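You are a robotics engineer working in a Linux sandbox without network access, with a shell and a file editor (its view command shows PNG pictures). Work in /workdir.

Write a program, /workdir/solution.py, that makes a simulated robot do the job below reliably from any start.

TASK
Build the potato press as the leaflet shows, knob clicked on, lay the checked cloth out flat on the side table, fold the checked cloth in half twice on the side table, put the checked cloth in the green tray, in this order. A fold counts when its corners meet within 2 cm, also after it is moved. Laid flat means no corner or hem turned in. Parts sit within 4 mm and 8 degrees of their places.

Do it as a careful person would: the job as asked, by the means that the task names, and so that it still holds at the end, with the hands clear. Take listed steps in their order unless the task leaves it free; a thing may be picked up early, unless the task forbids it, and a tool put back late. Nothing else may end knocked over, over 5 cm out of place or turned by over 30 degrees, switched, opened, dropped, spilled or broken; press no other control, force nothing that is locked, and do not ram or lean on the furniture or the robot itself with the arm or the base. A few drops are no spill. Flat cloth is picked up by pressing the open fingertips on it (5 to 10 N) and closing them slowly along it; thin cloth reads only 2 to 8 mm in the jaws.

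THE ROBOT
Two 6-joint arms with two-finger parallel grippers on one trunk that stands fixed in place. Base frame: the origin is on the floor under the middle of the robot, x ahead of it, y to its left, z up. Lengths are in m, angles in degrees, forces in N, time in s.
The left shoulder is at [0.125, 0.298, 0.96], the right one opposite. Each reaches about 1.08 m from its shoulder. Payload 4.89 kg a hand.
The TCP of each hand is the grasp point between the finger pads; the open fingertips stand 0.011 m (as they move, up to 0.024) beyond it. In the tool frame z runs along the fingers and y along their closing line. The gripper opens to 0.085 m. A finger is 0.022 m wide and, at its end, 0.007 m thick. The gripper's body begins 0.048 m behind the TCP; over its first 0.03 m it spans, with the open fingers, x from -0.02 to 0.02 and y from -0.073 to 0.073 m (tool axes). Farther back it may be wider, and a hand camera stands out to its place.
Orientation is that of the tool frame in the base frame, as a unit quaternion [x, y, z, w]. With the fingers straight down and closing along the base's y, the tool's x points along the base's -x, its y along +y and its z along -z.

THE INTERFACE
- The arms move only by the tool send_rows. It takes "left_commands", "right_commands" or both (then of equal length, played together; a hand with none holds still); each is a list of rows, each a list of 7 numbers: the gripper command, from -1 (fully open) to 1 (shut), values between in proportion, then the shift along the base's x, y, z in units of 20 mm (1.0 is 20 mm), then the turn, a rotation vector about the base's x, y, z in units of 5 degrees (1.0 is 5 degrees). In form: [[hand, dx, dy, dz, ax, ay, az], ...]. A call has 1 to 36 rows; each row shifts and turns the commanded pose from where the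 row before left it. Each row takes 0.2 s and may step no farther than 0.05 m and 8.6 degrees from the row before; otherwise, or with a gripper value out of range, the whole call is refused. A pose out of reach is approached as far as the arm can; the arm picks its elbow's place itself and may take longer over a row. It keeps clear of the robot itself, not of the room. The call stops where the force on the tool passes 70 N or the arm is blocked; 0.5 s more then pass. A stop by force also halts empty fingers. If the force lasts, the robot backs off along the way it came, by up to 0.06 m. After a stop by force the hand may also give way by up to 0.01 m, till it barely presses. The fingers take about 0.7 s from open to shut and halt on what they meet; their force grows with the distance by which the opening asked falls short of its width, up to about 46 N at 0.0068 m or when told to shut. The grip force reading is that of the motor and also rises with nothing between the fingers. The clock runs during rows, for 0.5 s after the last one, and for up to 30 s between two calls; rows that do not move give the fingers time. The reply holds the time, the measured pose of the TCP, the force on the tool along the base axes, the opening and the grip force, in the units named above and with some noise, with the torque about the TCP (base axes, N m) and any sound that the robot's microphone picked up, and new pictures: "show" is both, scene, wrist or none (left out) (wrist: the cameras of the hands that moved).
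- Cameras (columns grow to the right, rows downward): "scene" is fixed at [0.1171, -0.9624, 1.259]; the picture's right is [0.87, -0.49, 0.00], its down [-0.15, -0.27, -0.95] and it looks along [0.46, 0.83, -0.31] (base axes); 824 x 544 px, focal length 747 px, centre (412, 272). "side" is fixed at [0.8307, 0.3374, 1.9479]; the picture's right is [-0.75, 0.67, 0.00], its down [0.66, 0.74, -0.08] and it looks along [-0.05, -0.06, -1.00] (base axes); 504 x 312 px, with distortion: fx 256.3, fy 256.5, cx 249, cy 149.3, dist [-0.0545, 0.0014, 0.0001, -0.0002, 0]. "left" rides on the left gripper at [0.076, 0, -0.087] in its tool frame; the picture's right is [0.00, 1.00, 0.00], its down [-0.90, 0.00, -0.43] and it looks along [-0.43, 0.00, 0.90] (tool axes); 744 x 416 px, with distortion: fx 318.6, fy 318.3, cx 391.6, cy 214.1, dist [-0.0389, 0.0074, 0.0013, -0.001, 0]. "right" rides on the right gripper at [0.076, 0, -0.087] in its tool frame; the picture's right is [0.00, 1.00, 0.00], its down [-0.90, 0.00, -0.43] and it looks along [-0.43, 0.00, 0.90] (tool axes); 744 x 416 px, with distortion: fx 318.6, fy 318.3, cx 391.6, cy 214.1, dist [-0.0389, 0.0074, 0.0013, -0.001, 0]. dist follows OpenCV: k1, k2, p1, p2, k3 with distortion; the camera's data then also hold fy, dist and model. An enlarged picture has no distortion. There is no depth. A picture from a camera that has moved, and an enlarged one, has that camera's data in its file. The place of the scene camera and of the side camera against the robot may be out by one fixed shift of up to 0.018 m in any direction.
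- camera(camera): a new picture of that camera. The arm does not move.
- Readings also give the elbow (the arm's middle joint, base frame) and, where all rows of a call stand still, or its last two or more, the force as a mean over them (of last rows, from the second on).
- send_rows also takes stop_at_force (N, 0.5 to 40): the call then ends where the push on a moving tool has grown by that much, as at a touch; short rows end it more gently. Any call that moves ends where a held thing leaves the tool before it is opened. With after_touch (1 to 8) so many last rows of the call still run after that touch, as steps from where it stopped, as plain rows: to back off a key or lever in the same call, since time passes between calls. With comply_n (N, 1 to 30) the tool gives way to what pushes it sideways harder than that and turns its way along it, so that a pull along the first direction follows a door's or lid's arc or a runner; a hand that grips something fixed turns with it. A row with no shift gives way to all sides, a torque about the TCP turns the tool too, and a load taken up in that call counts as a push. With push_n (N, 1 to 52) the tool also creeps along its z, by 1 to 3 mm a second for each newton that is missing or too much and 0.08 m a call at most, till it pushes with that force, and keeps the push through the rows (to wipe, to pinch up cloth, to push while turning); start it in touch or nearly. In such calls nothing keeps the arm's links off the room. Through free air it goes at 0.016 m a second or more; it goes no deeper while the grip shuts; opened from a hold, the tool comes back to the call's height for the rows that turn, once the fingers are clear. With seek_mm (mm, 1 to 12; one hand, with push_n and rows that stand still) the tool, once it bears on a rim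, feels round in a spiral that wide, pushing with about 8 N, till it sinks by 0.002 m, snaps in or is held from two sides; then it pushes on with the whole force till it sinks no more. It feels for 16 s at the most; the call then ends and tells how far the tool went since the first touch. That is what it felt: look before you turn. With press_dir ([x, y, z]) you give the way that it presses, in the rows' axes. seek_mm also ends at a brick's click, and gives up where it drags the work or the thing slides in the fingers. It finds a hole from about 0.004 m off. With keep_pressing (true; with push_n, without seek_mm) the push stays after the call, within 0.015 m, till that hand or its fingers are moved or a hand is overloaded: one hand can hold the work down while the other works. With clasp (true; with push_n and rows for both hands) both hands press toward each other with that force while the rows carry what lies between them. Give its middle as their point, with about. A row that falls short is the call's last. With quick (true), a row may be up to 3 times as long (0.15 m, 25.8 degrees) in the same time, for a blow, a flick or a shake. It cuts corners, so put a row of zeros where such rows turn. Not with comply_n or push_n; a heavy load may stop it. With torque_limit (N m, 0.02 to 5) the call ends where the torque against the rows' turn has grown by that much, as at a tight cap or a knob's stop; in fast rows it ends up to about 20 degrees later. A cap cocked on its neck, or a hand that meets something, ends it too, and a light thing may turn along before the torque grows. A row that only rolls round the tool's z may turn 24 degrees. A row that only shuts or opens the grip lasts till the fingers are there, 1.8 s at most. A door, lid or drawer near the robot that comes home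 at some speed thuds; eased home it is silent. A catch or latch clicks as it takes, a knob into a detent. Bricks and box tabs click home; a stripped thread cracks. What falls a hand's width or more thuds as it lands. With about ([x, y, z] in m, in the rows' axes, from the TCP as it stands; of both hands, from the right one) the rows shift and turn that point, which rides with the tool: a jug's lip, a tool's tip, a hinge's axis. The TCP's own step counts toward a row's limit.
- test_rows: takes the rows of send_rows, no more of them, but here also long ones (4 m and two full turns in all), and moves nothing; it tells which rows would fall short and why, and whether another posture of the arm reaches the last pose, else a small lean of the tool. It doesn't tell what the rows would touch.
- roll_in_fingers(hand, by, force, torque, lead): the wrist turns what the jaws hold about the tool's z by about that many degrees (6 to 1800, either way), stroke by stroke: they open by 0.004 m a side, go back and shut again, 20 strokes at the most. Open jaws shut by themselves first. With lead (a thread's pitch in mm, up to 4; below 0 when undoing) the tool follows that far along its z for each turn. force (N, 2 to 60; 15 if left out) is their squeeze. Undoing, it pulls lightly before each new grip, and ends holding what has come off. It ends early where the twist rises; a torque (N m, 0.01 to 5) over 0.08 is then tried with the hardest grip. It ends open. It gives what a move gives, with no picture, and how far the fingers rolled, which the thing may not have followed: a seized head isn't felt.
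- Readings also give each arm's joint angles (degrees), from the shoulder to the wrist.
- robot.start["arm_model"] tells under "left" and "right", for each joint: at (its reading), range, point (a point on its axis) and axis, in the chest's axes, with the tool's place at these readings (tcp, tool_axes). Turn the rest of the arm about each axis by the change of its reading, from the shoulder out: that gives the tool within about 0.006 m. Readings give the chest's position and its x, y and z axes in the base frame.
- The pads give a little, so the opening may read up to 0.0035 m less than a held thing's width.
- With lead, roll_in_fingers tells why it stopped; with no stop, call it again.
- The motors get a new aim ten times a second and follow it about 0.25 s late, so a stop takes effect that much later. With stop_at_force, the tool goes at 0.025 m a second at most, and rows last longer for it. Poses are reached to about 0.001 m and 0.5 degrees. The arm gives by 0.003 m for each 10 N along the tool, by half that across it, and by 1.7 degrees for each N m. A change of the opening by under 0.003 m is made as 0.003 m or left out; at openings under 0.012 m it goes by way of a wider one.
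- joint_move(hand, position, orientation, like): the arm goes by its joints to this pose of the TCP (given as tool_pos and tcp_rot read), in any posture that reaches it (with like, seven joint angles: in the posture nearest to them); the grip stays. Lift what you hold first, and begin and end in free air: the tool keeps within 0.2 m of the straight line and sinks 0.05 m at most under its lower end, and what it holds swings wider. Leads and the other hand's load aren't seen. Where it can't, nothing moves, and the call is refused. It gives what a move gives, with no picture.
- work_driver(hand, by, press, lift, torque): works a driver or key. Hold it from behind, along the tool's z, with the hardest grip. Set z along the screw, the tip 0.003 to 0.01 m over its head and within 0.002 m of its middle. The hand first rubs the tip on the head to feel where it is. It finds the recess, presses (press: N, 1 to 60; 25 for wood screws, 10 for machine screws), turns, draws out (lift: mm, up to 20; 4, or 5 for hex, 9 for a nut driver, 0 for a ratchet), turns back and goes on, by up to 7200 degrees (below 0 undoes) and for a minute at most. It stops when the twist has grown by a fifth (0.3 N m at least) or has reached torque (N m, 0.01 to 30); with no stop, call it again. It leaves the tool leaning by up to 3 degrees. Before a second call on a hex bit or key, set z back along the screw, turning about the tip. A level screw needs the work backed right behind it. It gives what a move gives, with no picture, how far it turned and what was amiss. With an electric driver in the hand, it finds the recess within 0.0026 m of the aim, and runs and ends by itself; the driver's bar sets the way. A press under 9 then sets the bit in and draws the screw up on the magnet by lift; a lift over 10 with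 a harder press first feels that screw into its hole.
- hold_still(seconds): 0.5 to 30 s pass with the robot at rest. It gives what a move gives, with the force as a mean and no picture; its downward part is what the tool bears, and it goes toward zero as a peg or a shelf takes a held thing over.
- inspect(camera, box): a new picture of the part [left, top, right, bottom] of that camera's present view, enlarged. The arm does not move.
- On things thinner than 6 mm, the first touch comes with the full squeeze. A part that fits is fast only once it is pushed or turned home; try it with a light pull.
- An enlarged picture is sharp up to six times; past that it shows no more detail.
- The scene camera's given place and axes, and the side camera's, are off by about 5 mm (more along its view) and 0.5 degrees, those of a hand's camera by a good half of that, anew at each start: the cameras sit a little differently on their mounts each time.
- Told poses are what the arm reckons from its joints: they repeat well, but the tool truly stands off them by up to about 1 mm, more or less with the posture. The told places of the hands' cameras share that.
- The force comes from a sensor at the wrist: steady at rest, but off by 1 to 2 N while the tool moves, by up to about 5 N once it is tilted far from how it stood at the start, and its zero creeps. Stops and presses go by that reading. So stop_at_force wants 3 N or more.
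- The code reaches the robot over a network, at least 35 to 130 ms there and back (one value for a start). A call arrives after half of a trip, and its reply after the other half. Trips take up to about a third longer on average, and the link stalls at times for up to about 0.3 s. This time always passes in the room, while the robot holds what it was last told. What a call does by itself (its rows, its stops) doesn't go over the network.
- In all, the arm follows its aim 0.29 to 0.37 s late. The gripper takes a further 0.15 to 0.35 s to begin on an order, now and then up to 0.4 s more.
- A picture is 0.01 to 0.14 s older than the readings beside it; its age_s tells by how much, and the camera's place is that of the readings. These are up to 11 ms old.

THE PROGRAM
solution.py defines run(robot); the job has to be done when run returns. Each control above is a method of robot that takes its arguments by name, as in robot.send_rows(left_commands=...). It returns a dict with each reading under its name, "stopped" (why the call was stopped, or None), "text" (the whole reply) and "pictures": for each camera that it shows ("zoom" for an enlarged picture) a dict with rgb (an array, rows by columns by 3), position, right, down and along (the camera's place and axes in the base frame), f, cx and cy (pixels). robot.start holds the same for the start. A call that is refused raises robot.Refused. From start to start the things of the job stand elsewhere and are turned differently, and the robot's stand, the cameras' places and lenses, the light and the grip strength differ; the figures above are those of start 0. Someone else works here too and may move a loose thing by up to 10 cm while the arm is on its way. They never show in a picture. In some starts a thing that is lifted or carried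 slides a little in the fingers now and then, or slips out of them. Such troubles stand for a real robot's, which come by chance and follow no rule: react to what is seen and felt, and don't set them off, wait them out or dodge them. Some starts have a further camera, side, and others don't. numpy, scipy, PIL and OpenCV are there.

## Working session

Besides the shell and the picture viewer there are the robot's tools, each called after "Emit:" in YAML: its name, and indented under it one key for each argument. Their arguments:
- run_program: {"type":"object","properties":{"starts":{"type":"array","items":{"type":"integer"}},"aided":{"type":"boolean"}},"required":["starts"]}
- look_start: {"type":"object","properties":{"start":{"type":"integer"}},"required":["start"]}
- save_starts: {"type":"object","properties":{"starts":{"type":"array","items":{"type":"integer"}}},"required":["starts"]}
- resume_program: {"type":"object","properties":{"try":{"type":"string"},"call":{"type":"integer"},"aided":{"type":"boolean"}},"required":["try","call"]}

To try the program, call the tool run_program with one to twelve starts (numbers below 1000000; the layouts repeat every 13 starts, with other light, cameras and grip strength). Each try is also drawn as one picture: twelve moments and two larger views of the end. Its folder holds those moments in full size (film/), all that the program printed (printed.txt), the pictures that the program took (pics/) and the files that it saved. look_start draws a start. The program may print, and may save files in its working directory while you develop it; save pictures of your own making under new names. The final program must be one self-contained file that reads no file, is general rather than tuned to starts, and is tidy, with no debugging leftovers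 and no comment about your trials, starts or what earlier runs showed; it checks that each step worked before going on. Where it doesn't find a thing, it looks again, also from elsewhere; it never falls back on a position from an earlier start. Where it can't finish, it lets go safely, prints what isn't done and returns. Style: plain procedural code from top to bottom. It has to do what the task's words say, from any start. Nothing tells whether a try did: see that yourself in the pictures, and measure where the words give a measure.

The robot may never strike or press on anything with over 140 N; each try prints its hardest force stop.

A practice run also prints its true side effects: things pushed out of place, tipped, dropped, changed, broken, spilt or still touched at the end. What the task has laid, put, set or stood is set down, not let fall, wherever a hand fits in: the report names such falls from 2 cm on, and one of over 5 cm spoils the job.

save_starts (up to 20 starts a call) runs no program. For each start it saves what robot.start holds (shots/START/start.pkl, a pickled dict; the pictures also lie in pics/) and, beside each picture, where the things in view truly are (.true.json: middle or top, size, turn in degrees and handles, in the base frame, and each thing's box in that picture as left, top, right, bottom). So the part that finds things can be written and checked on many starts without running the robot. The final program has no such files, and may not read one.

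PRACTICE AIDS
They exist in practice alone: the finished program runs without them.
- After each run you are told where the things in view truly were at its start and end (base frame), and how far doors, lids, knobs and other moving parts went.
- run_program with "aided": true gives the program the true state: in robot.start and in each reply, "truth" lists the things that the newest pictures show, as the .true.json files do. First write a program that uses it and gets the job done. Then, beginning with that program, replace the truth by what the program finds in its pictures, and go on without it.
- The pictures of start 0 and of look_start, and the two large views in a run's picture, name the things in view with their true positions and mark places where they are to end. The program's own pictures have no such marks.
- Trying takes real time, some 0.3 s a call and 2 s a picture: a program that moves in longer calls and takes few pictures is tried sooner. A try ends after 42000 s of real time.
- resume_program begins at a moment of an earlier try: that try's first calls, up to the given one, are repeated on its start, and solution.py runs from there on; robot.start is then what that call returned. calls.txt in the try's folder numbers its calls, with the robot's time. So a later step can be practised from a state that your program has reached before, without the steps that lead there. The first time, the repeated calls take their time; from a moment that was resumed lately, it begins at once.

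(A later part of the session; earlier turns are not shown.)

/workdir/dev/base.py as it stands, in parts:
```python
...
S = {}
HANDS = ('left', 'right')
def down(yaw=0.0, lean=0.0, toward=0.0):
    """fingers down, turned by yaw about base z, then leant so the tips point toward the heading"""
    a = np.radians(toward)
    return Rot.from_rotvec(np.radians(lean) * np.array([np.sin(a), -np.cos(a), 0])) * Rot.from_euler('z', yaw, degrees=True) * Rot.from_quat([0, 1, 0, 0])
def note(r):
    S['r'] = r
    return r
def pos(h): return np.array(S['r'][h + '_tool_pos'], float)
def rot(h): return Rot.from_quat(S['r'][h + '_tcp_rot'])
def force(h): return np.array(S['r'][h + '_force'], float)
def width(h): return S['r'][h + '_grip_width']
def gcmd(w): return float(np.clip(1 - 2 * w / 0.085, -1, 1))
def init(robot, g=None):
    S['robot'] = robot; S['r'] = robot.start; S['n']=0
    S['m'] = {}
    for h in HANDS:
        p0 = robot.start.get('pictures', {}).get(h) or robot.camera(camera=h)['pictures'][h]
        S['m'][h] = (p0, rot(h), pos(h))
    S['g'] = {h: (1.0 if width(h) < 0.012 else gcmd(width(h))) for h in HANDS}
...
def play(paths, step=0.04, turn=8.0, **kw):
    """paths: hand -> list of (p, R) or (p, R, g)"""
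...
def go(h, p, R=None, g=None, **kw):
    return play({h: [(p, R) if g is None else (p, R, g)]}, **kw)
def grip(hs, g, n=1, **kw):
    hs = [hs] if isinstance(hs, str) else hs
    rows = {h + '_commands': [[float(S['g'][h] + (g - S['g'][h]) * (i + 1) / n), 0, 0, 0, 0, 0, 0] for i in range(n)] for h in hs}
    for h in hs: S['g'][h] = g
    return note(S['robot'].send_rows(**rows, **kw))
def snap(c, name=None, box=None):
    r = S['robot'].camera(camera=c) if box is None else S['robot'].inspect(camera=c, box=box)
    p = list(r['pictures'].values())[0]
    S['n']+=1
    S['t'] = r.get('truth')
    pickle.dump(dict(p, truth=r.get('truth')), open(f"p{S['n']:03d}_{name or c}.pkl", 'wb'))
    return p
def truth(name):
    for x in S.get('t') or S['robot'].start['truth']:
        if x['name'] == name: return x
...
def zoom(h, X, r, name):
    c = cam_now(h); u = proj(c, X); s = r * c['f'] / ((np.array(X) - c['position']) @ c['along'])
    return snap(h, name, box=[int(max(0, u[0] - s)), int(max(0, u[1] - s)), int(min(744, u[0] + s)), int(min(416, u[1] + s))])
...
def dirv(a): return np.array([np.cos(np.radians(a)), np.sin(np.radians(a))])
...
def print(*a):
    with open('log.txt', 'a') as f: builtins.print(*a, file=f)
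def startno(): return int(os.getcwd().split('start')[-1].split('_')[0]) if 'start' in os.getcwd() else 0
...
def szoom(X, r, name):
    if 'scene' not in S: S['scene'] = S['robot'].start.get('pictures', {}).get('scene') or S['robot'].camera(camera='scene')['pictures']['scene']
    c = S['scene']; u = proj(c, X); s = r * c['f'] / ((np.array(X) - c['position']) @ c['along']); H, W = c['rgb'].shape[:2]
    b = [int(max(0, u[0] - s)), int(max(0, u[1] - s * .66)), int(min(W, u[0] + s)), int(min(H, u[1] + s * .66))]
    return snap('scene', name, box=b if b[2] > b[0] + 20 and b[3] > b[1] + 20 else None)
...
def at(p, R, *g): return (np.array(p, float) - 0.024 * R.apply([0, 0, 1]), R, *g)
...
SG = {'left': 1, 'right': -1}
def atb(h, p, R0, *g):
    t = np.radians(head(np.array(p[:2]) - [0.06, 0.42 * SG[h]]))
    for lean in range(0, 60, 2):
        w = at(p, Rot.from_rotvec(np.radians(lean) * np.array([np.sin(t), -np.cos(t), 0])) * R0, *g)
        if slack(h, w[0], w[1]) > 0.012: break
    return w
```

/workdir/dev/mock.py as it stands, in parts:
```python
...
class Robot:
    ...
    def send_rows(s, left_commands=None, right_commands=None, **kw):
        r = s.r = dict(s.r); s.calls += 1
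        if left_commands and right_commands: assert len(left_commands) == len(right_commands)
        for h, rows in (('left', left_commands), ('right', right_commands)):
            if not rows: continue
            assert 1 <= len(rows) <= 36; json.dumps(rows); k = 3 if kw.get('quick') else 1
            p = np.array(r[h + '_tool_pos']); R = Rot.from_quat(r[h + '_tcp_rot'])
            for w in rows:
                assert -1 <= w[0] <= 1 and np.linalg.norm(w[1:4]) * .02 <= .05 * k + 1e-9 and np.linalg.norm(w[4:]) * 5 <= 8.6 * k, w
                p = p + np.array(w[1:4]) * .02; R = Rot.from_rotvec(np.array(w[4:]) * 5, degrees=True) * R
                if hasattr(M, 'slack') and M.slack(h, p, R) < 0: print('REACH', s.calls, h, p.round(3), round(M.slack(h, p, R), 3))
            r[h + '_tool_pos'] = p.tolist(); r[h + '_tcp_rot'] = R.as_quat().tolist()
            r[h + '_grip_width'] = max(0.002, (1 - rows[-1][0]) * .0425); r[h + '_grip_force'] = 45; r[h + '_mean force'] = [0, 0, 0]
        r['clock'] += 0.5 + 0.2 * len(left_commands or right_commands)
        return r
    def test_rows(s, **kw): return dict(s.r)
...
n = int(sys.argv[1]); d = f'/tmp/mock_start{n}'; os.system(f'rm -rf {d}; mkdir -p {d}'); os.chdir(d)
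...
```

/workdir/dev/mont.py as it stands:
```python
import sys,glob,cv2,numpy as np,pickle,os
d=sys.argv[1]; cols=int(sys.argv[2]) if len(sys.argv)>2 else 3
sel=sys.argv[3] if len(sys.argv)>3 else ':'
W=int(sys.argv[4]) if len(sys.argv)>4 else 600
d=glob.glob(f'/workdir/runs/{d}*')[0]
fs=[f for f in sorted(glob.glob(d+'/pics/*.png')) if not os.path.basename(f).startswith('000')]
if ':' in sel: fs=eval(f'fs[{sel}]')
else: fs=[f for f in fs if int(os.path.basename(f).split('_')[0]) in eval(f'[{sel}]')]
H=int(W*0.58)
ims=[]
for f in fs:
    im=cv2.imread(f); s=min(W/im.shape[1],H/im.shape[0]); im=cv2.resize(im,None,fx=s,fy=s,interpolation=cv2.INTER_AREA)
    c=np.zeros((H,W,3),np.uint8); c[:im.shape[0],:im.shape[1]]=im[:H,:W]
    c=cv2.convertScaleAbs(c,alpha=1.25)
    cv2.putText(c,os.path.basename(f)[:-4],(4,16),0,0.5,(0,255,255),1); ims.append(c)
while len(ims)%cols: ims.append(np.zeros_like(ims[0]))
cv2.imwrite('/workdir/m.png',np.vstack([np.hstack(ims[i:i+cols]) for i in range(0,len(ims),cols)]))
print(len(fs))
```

View /workdir/m1.png

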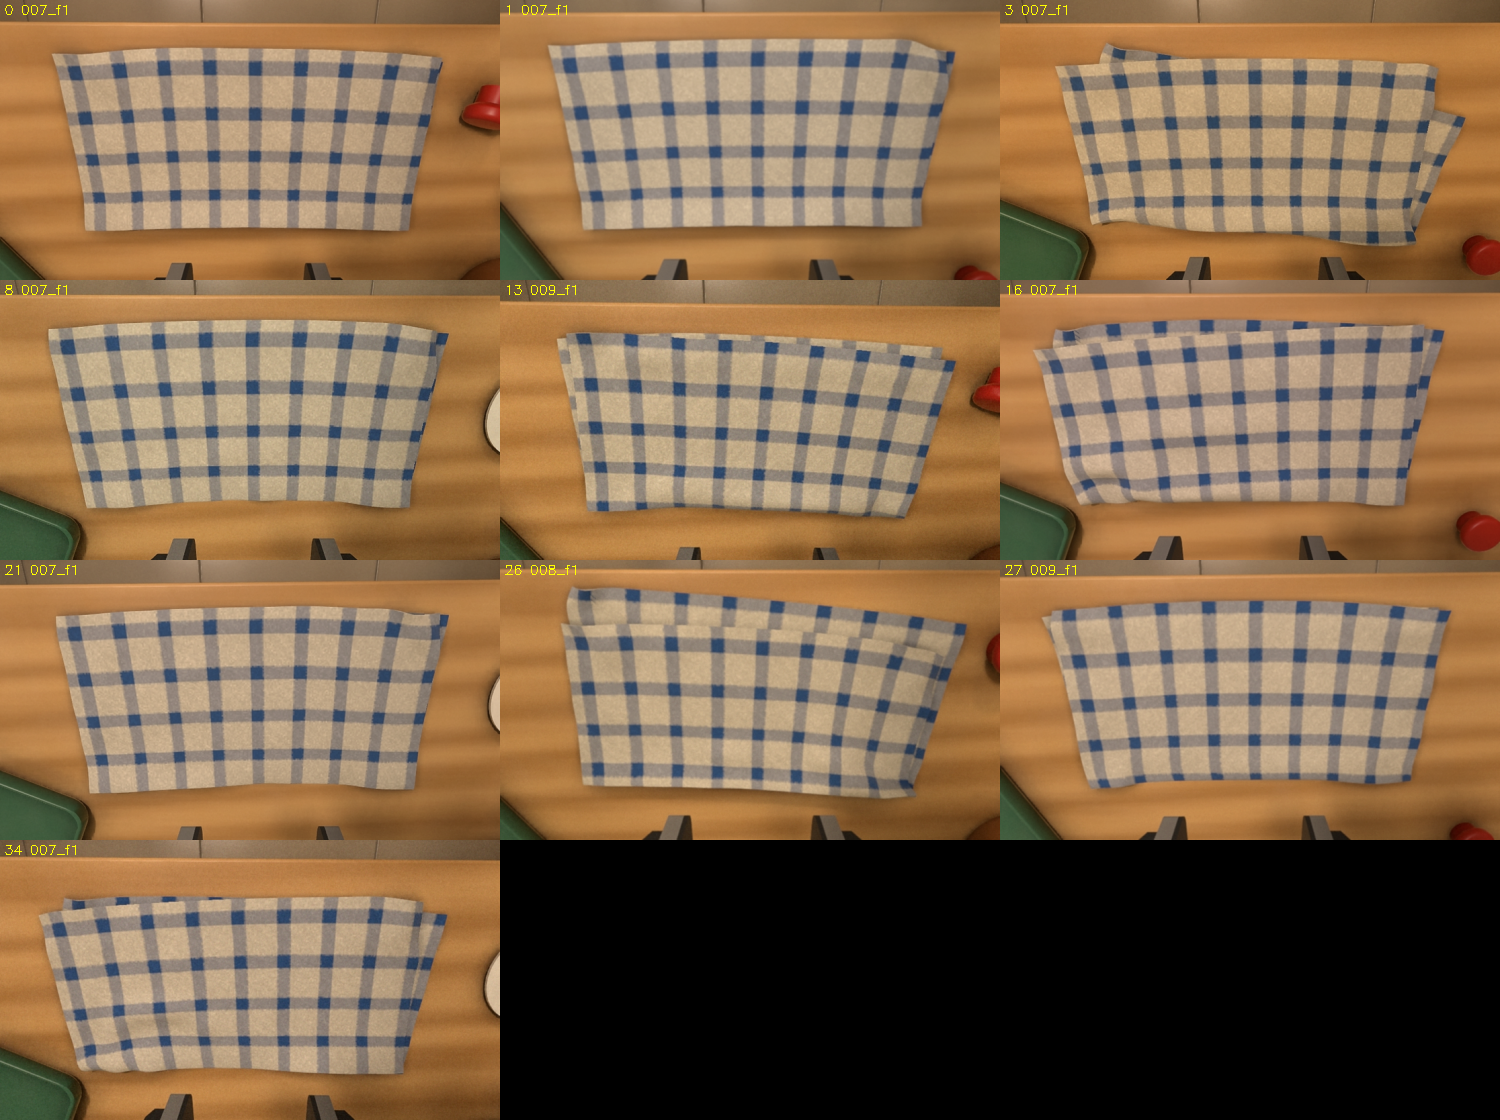

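View /workdir/m.png

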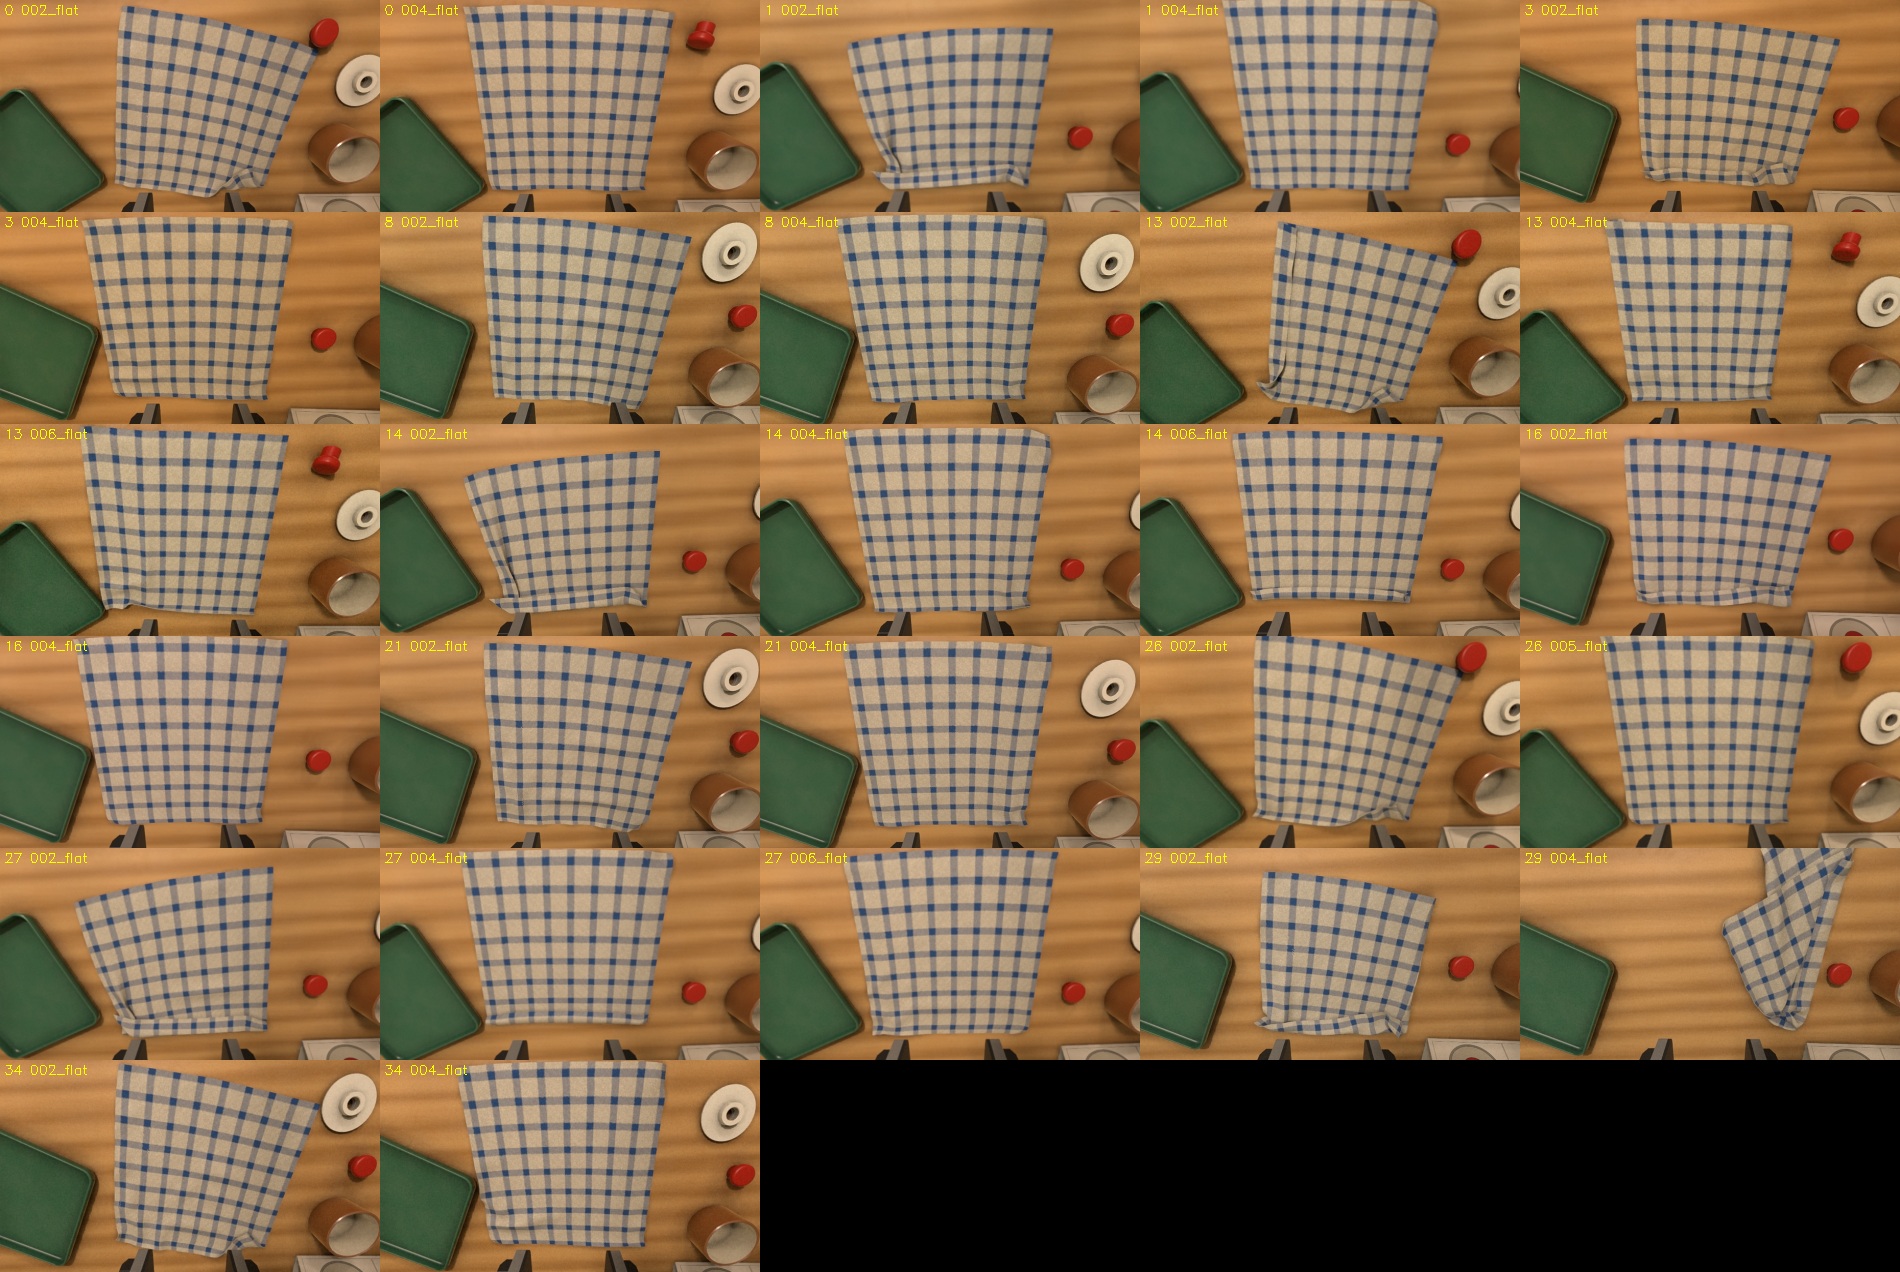

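```bash
cd /workdir && ls runs/002_start0/pics/*.png | wc -l; python3 dev/mont.py 002_start0 3 : 620; cat runs/002_start0/solution.py | tail -40
```

```text
20
16
    S['g'][h] = g
    return note(S['robot'].send_rows(**{h + '_commands': [[g, 0, 0, 0, 0, 0, 0]] * n}, **kw))
def snap(c, name=None, box=None):
    r = S['robot'].camera(camera=c) if box is None else S['robot'].inspect(camera=c, box=box)
    p = list(r['pictures'].values())[0]
    S['n']+=1
    pickle.dump(dict(p, truth=r.get('truth')), open(f"p{S['n']:03d}_{name or c}.pkl", 'wb'))
    return p
def truth(name, r=None):
    r = r or S['r']
    t = r['truth']
    t = t['things'] if isinstance(t, dict) else t
    for x in t:
        if x['name'] == name: return x
def run(robot):
    init(robot)
    print(robot.start.get('truth'))
    r = go('left', [0.85, 0.56, 1.05], down(0, 35))
    print(r['text'])
    p = snap('left')
    t=time.time()
    snap('left', box=[200, 80, 580, 330])
    print('t', time.time()-t)
    r = go('left', [0.80, 0.54, 1.0], down(0, -25))
    print(r['text'])
    snap('left')
    for name, xy in dict(beaker=(0.871,0.436), sieve=(0.883,0.665), plunger=(0.741,0.639), lid=(0.746,0.454), knob=(0.671,0.362)).items():
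        go('left', [xy[0]-0.03, xy[1], 0.90], down(0, 0))
        snap('left', name)
        snap('left', name+'z', box=[290, 110, 490, 290])
    go('left', [0.75, 0.45, 1.05], down(0, 0))
    r = go('right', [0.88, 0.165, 1.0], down(0, -25))
    print(r['text'])
    snap('right')
    snap('right', box=[200, 80, 580, 330])
    snap('side', box=[180, 100, 280, 200])
    for x in (0.9,1.0,1.05,1.1,1.15):
        for h,y in (('left',0.3),('left',0.0),('right',0.0),('right',0.3)):
            rows = rows_to(h,[x,y,0.76],down(),1)
            print(h,x,y,robot.test_rows(**{h+'_commands':rows})['text'][:300])
```

View /workdir/m.png

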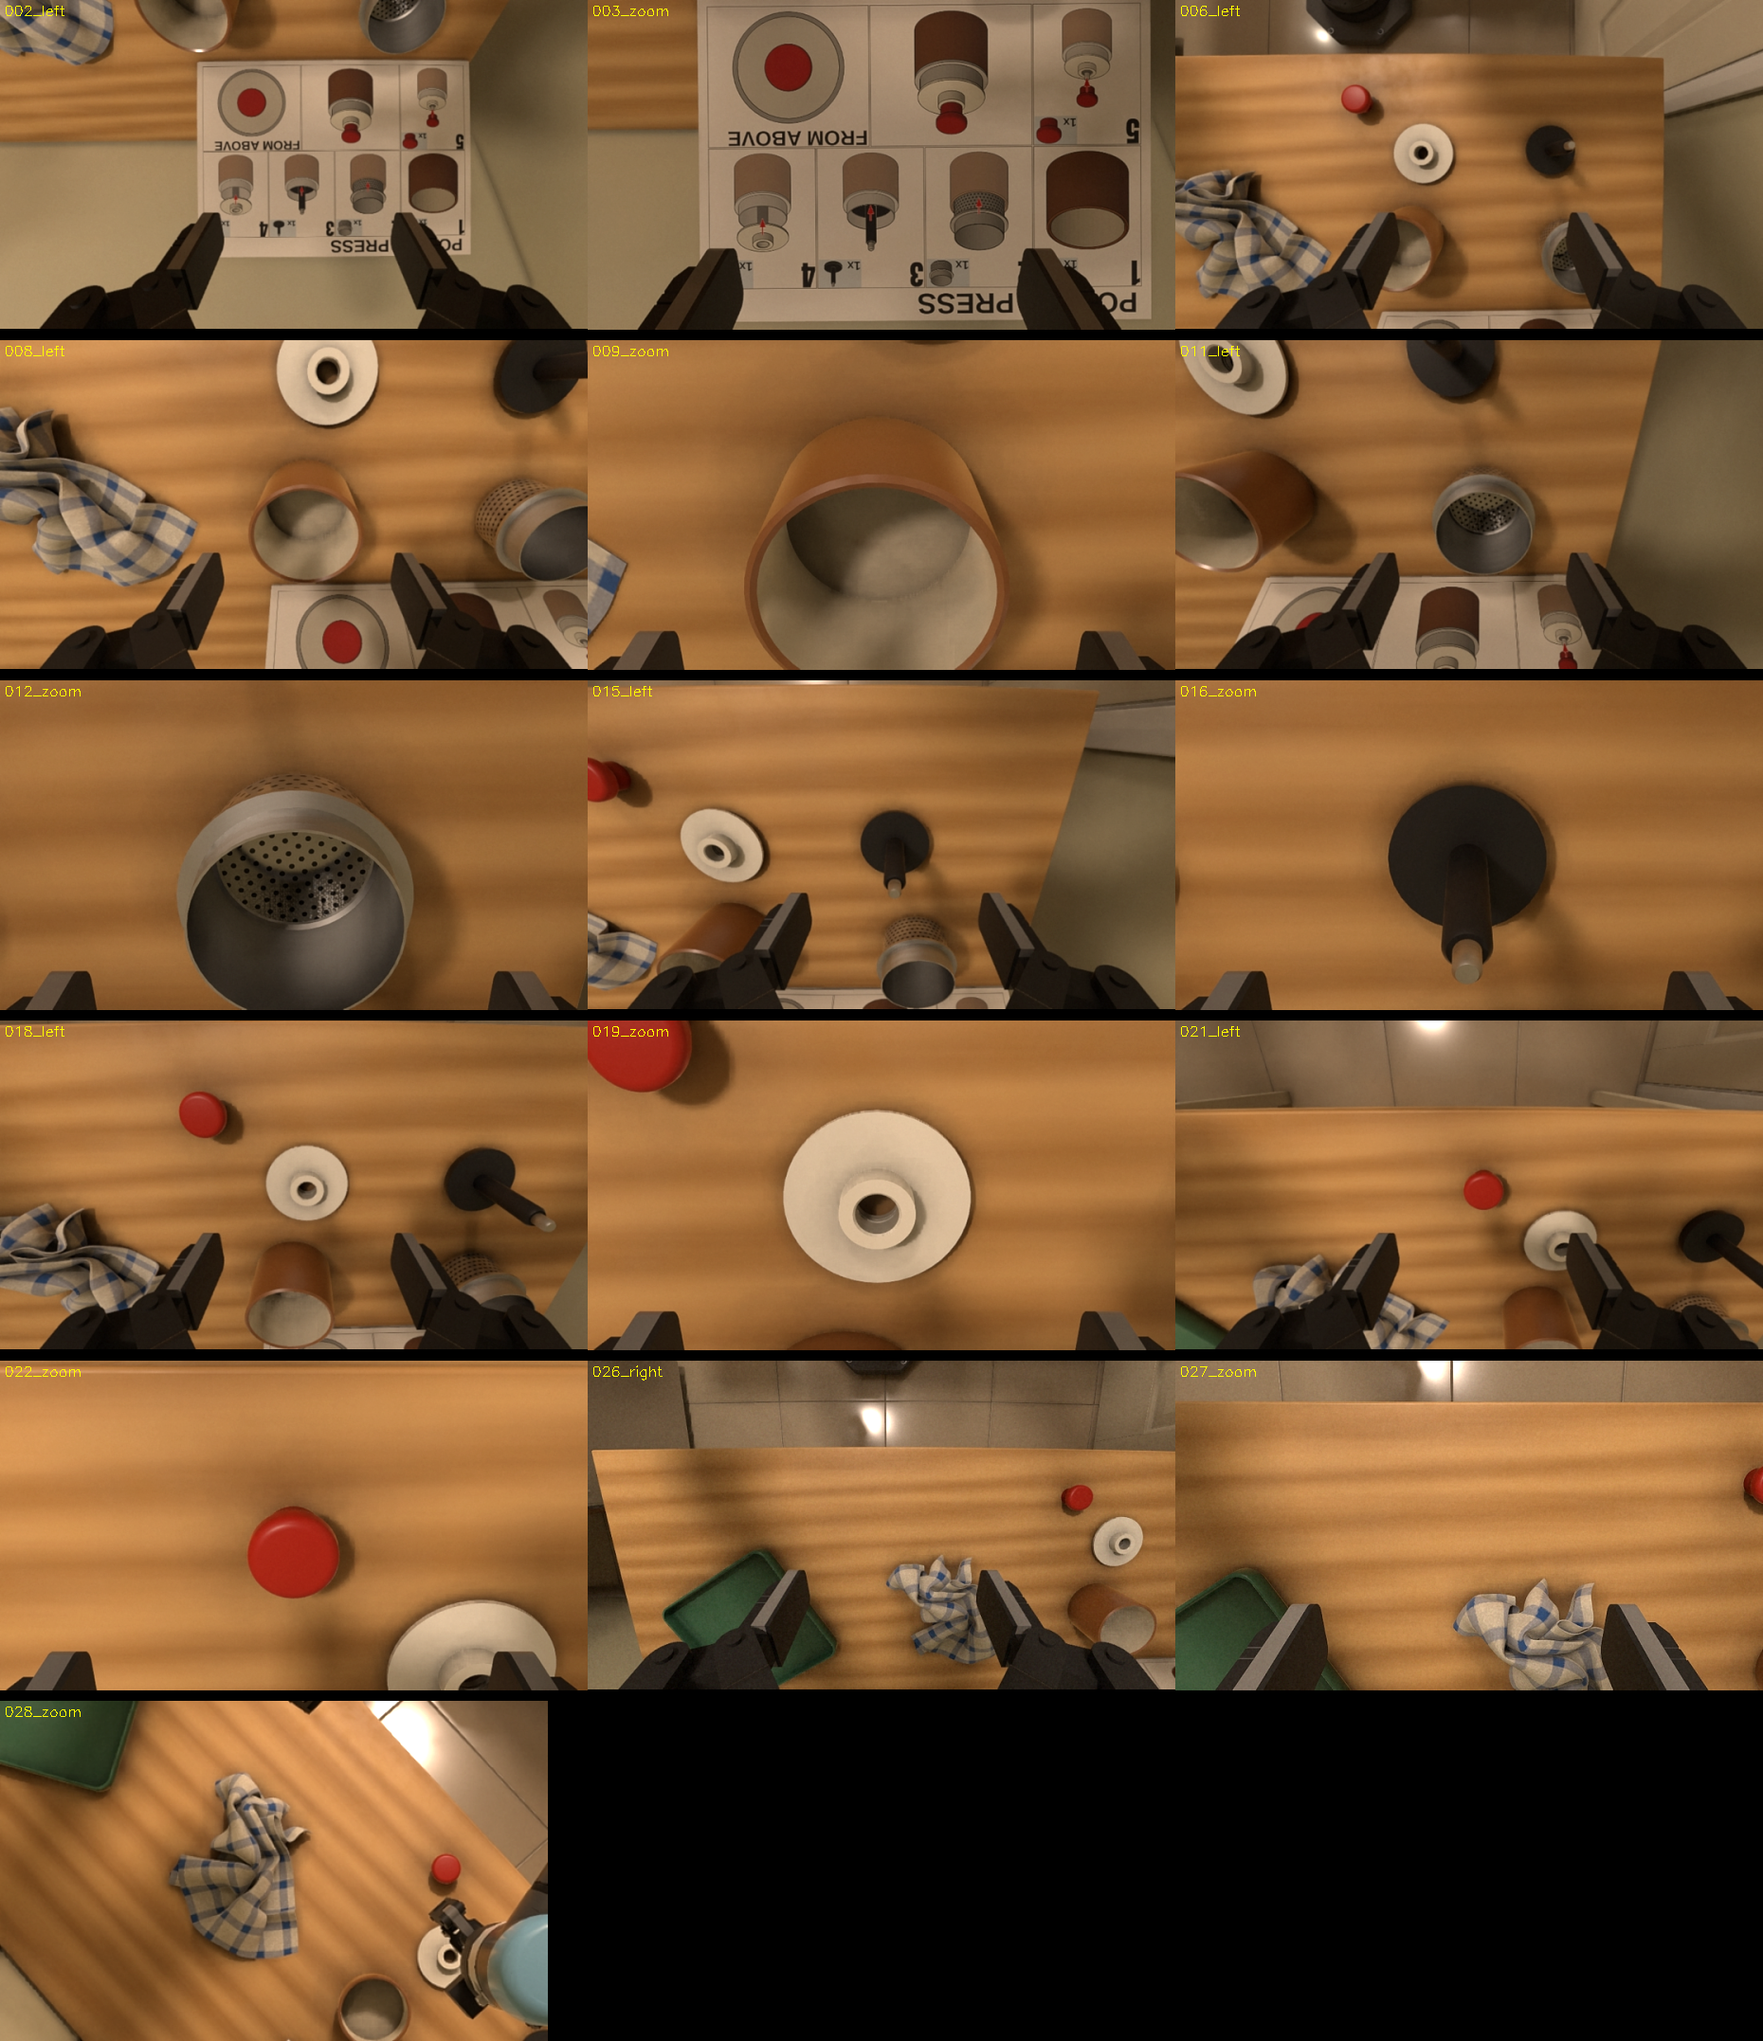

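```bash
cd /workdir && cat > dev/e8.py <<'EOF'
def probe(robot):
    play({'left': [([0.62, 0.35, 0.95], down(-90), gcmd(0.05))], 'right': [([0.6, -0.1, 0.95], down(45), gcmd(0.05))]}, step=0.05)
    for cen in ([0.70, 0.15, 0.745], [0.55, 0.12, 0.9], [0.86, -0.12, 0.76]):
      for phi in (0, 30, 60, 90, 135):
        for sl, sr in ((0, 0), (10, 10), (18, 18), (0, 25)):
            rows = {}
            for h, s in (('left', sl), ('right', sr)):
                R0 = down(phi - 180 * (h == 'left'), s, phi + 180 * (h == 'left'))
                cur = (pos(h), rot(h)); rows[h + '_commands'] = []
                for d in [0.3] + list(np.arange(0.2, 0.09, -0.01)):
                    p, R = atb(h, np.array(cen) + [*(SG[h] * d / 2 * dirv(phi)), 0], R0)
                    rows[h + '_commands'].append([gcmd(0.05), *map(float, (p - cur[0]) / 0.02), *map(float, (R * cur[1].inv()).as_rotvec(degrees=True) / 5)])
                    cur = (p, R)
            try: t = robot.test_rows(**rows)['text']
            except robot.Refused as e: t = 'REFUSED ' + str(e)
            print('PAIR', cen, phi, sl, sr, t[:330].replace('\n', ' | '))
    for h in HANDS:
      for y in (0.05, 0.2):
        for x in (0.55, 0.597):
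            cur = (pos(h), rot(h)); rows = []
            for lean in range(30, 95, 5):
                p, R = at([x, y, 0.735], down(-90 * SG[h], lean, 0))
                rows.append([gcmd(0.05), *map(float, (p - cur[0]) / 0.02), *map(float, (R * cur[1].inv()).as_rotvec(degrees=True) / 5)]); cur = (p, R)
            print('LOW', h, x, y, robot.test_rows(**{h + '_commands': rows})['text'][:300].replace('\n', ' | '))
PARTS = dict(sieve=('press sieve', 0.81, 0.806, 0.085, 0.047), plunger=('press plunger', 0.838, 0.824, 0.04, 0.036), lid=('guide lid', 0.762, 0.7755, 0.05, 0.045), knob=('press knob', 0.77, 0.772, 0.058, 0.02))
def xy(name): return np.array(truth(name)['centre'][:2])
def view(X, yaw, ahead, depth, r, name):
    p = np.array([*(X[:2] + (0.076 - ahead) * dirv(yaw)), X[2] + depth - 0.087])
    w = atb('left', p - [0, 0, 0.024], down(yaw))
    play({'left': [w]}, step=0.05); zoom('left', X, r, name)
def state(tag):
    print(tag, 't', S['r']['clock'], pos('left'), 'F', force('left'), 'w', width('left'), S['r']['left_grip_force'], [(n.split()[1], (truth(n) or {}).get('centre'), (truth(n) or {}).get('tilt')) for n in ['press beaker'] + [v[0] for v in PARTS.values()]])
def extra():
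    print('   ', [l for l in S['r']['text'].split('\n') if not l.startswith(('left_', 'right_', 'clock', 'chest', 'truth'))][:6])
def run(robot):
    init(robot); h = 'left'
    if startno() == 50: return probe(robot)
    go(h, [0.73, 0.52, 1.15], down(0), step=0.05); snap(h, 'over'); state('start')
    for yaw in (80, -80):
        view(np.array([*xy('guide lid'), 0.75]), yaw, 0.0, 0.25, 0.065, 'cal'); view(np.array([*xy('guide lid'), 0.75]), yaw, 0.085, 0.2, 0.06, 'cal')
    TOP = dict(sieve=0.815, plunger=0.84, lid=0.87, knob=0.87); RISE = dict(sieve=0.03, plunger=0.032, lid=0.095, knob=0.118)
    for k, (name, top, gz, w, rad) in PARTS.items():
      for attempt in range(2):
        snap(h, 'tmp'); c = xy(name)
        others = [xy(n) for n in ['press beaker'] + [v[0] for v in PARTS.values()] if n != name and truth(n)]
        def clear(a): return min(min(np.linalg.norm(o - q), 0.1) for o in others for q in (c + 0.06 * dirv(a + 90), c - 0.06 * dirv(a + 90), c - 0.085 * dirv(a))) - 1e-4 * abs(a + 45)
        yaw = max(range(-90, 91, 15), key=clear)
        go(h, [*pos(h)[:2], max(pos(h)[2], 0.93)], None, gcmd(w), step=0.05)
        view(np.array([*c, top]), yaw, 0.04, max(0.22, 0.92 + 0.087 - top), rad + 0.025, k + 'A')
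        if np.linalg.norm(xy(name) - c) > 0.002: print('MOVED at A', k, c, xy(name))
        c = xy(name)
        play({h: [([*c, 0.91], down(yaw)), ([*c, top + 0.036], down(yaw))]}, step=0.05); snap(h, k + 'B')
        if np.linalg.norm(xy(name) - c) > 0.002: print('MOVED at B', k, c, xy(name)); continue
        go(h, [*c, gz], down(yaw), step=0.01, stop_at_force=6)
        grip(h, 1.0); snap(h, k + 'C'); state(k + ' gripped')
        break
      lift = gz + TOP[k] - 0.74 + 0.02
      go(h, [*c, max(lift, 0.89)], None, step=0.04); snap(h, k + 'D'); state(k + ' lifted')
      b = xy('press beaker'); py = -80
      play({h: [([*(b + 0.06 * dirv(py)), lift + 0.02], down(py))]}, step=0.04); zoom(h, [*b, TOP[k]], 0.06, k + 'E'); state(k + ' near')
      if width(h) < 0.005: print('LOST', k); extra(); snap('scene', 'lost'); go(h, [0.73, 0.52, 1.15], down(0), -1, step=0.05); snap(h, 'lost'); state('lost'); return
      b = xy({'sieve': 'press beaker', 'plunger': 'press sieve', 'lid': 'press plunger', 'knob': 'press plunger'}[k])
      off = xy(name) - pos(h)[:2]; print('off', off)
      err = [0, 0.0015, 0.003][startno() % 3] * dirv(startno() * 70)
      play({h: [([*(b + err), lift - 0.012], down(py))]}, step=0.03); snap(h, k + 'F'); state(k + ' hover')
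      go(h, [*(b + err), gz + RISE[k] - 0.01], down(py), step=0.005, stop_at_force=5); extra(); snap(h, k + 'G'); state(k + ' down, rise %.4f' % (pos(h)[2] - gz))
      if k == 'knob' or pos(h)[2] - gz > RISE[k] + 0.006:
          note(robot.send_rows(left_commands=[[1.0, 0, 0, 0, 0, 0, 0]] * 3, push_n=45 if k == 'knob' else 10, seek_mm=5)); extra(); snap(h, k + 'H'); state(k + ' sought, rise %.4f' % (pos(h)[2] - gz))
      if k == 'knob':
          go(h, pos(h) + [0, 0, 0.016], step=0.004, stop_at_force=None) if False else go(h, pos(h) + [0, 0, 0.018], step=0.004); extra(); snap(h, k + 'I'); state('pulled')
          go(h, pos(h) - [0, 0, 0.012], step=0.003, stop_at_force=4); state('back')
      grip(h, gcmd(min(0.085, width(h) + 0.014)))
      go(h, pos(h) + [0, 0, 0.05], step=0.025); snap(h, k + 'J'); state(k + ' done')
    view(np.array([*xy('press beaker'), 0.86]), -80, 0.04, 0.2, 0.07, 'end'); szoom([*xy('press beaker'), 0.82], 0.12, 'end'); state('end')
EOF
cat dev/base.py dev/e8.py > solution.py; for s in 0 8 50; do python3 dev/mock.py $s | tail -4; done
```

```text
calls 13 clock 22.100000000000005
calls 13 clock 22.1
calls 1 clock 2.9000000000000004
```

```bash
cd /workdir && sed -i "s/max(0.002, (1 - rows/max(float(os.environ.get('W', 0.002)), (1 - rows/" dev/mock.py; for s in 0 8 12; do W=0.02 python3 dev/mock.py $s | tail -6; done
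```

```text
calls 53 clock 84.30000000000003
calls 53 clock 82.30000000000003
calls 53 clock 77.90000000000002
```

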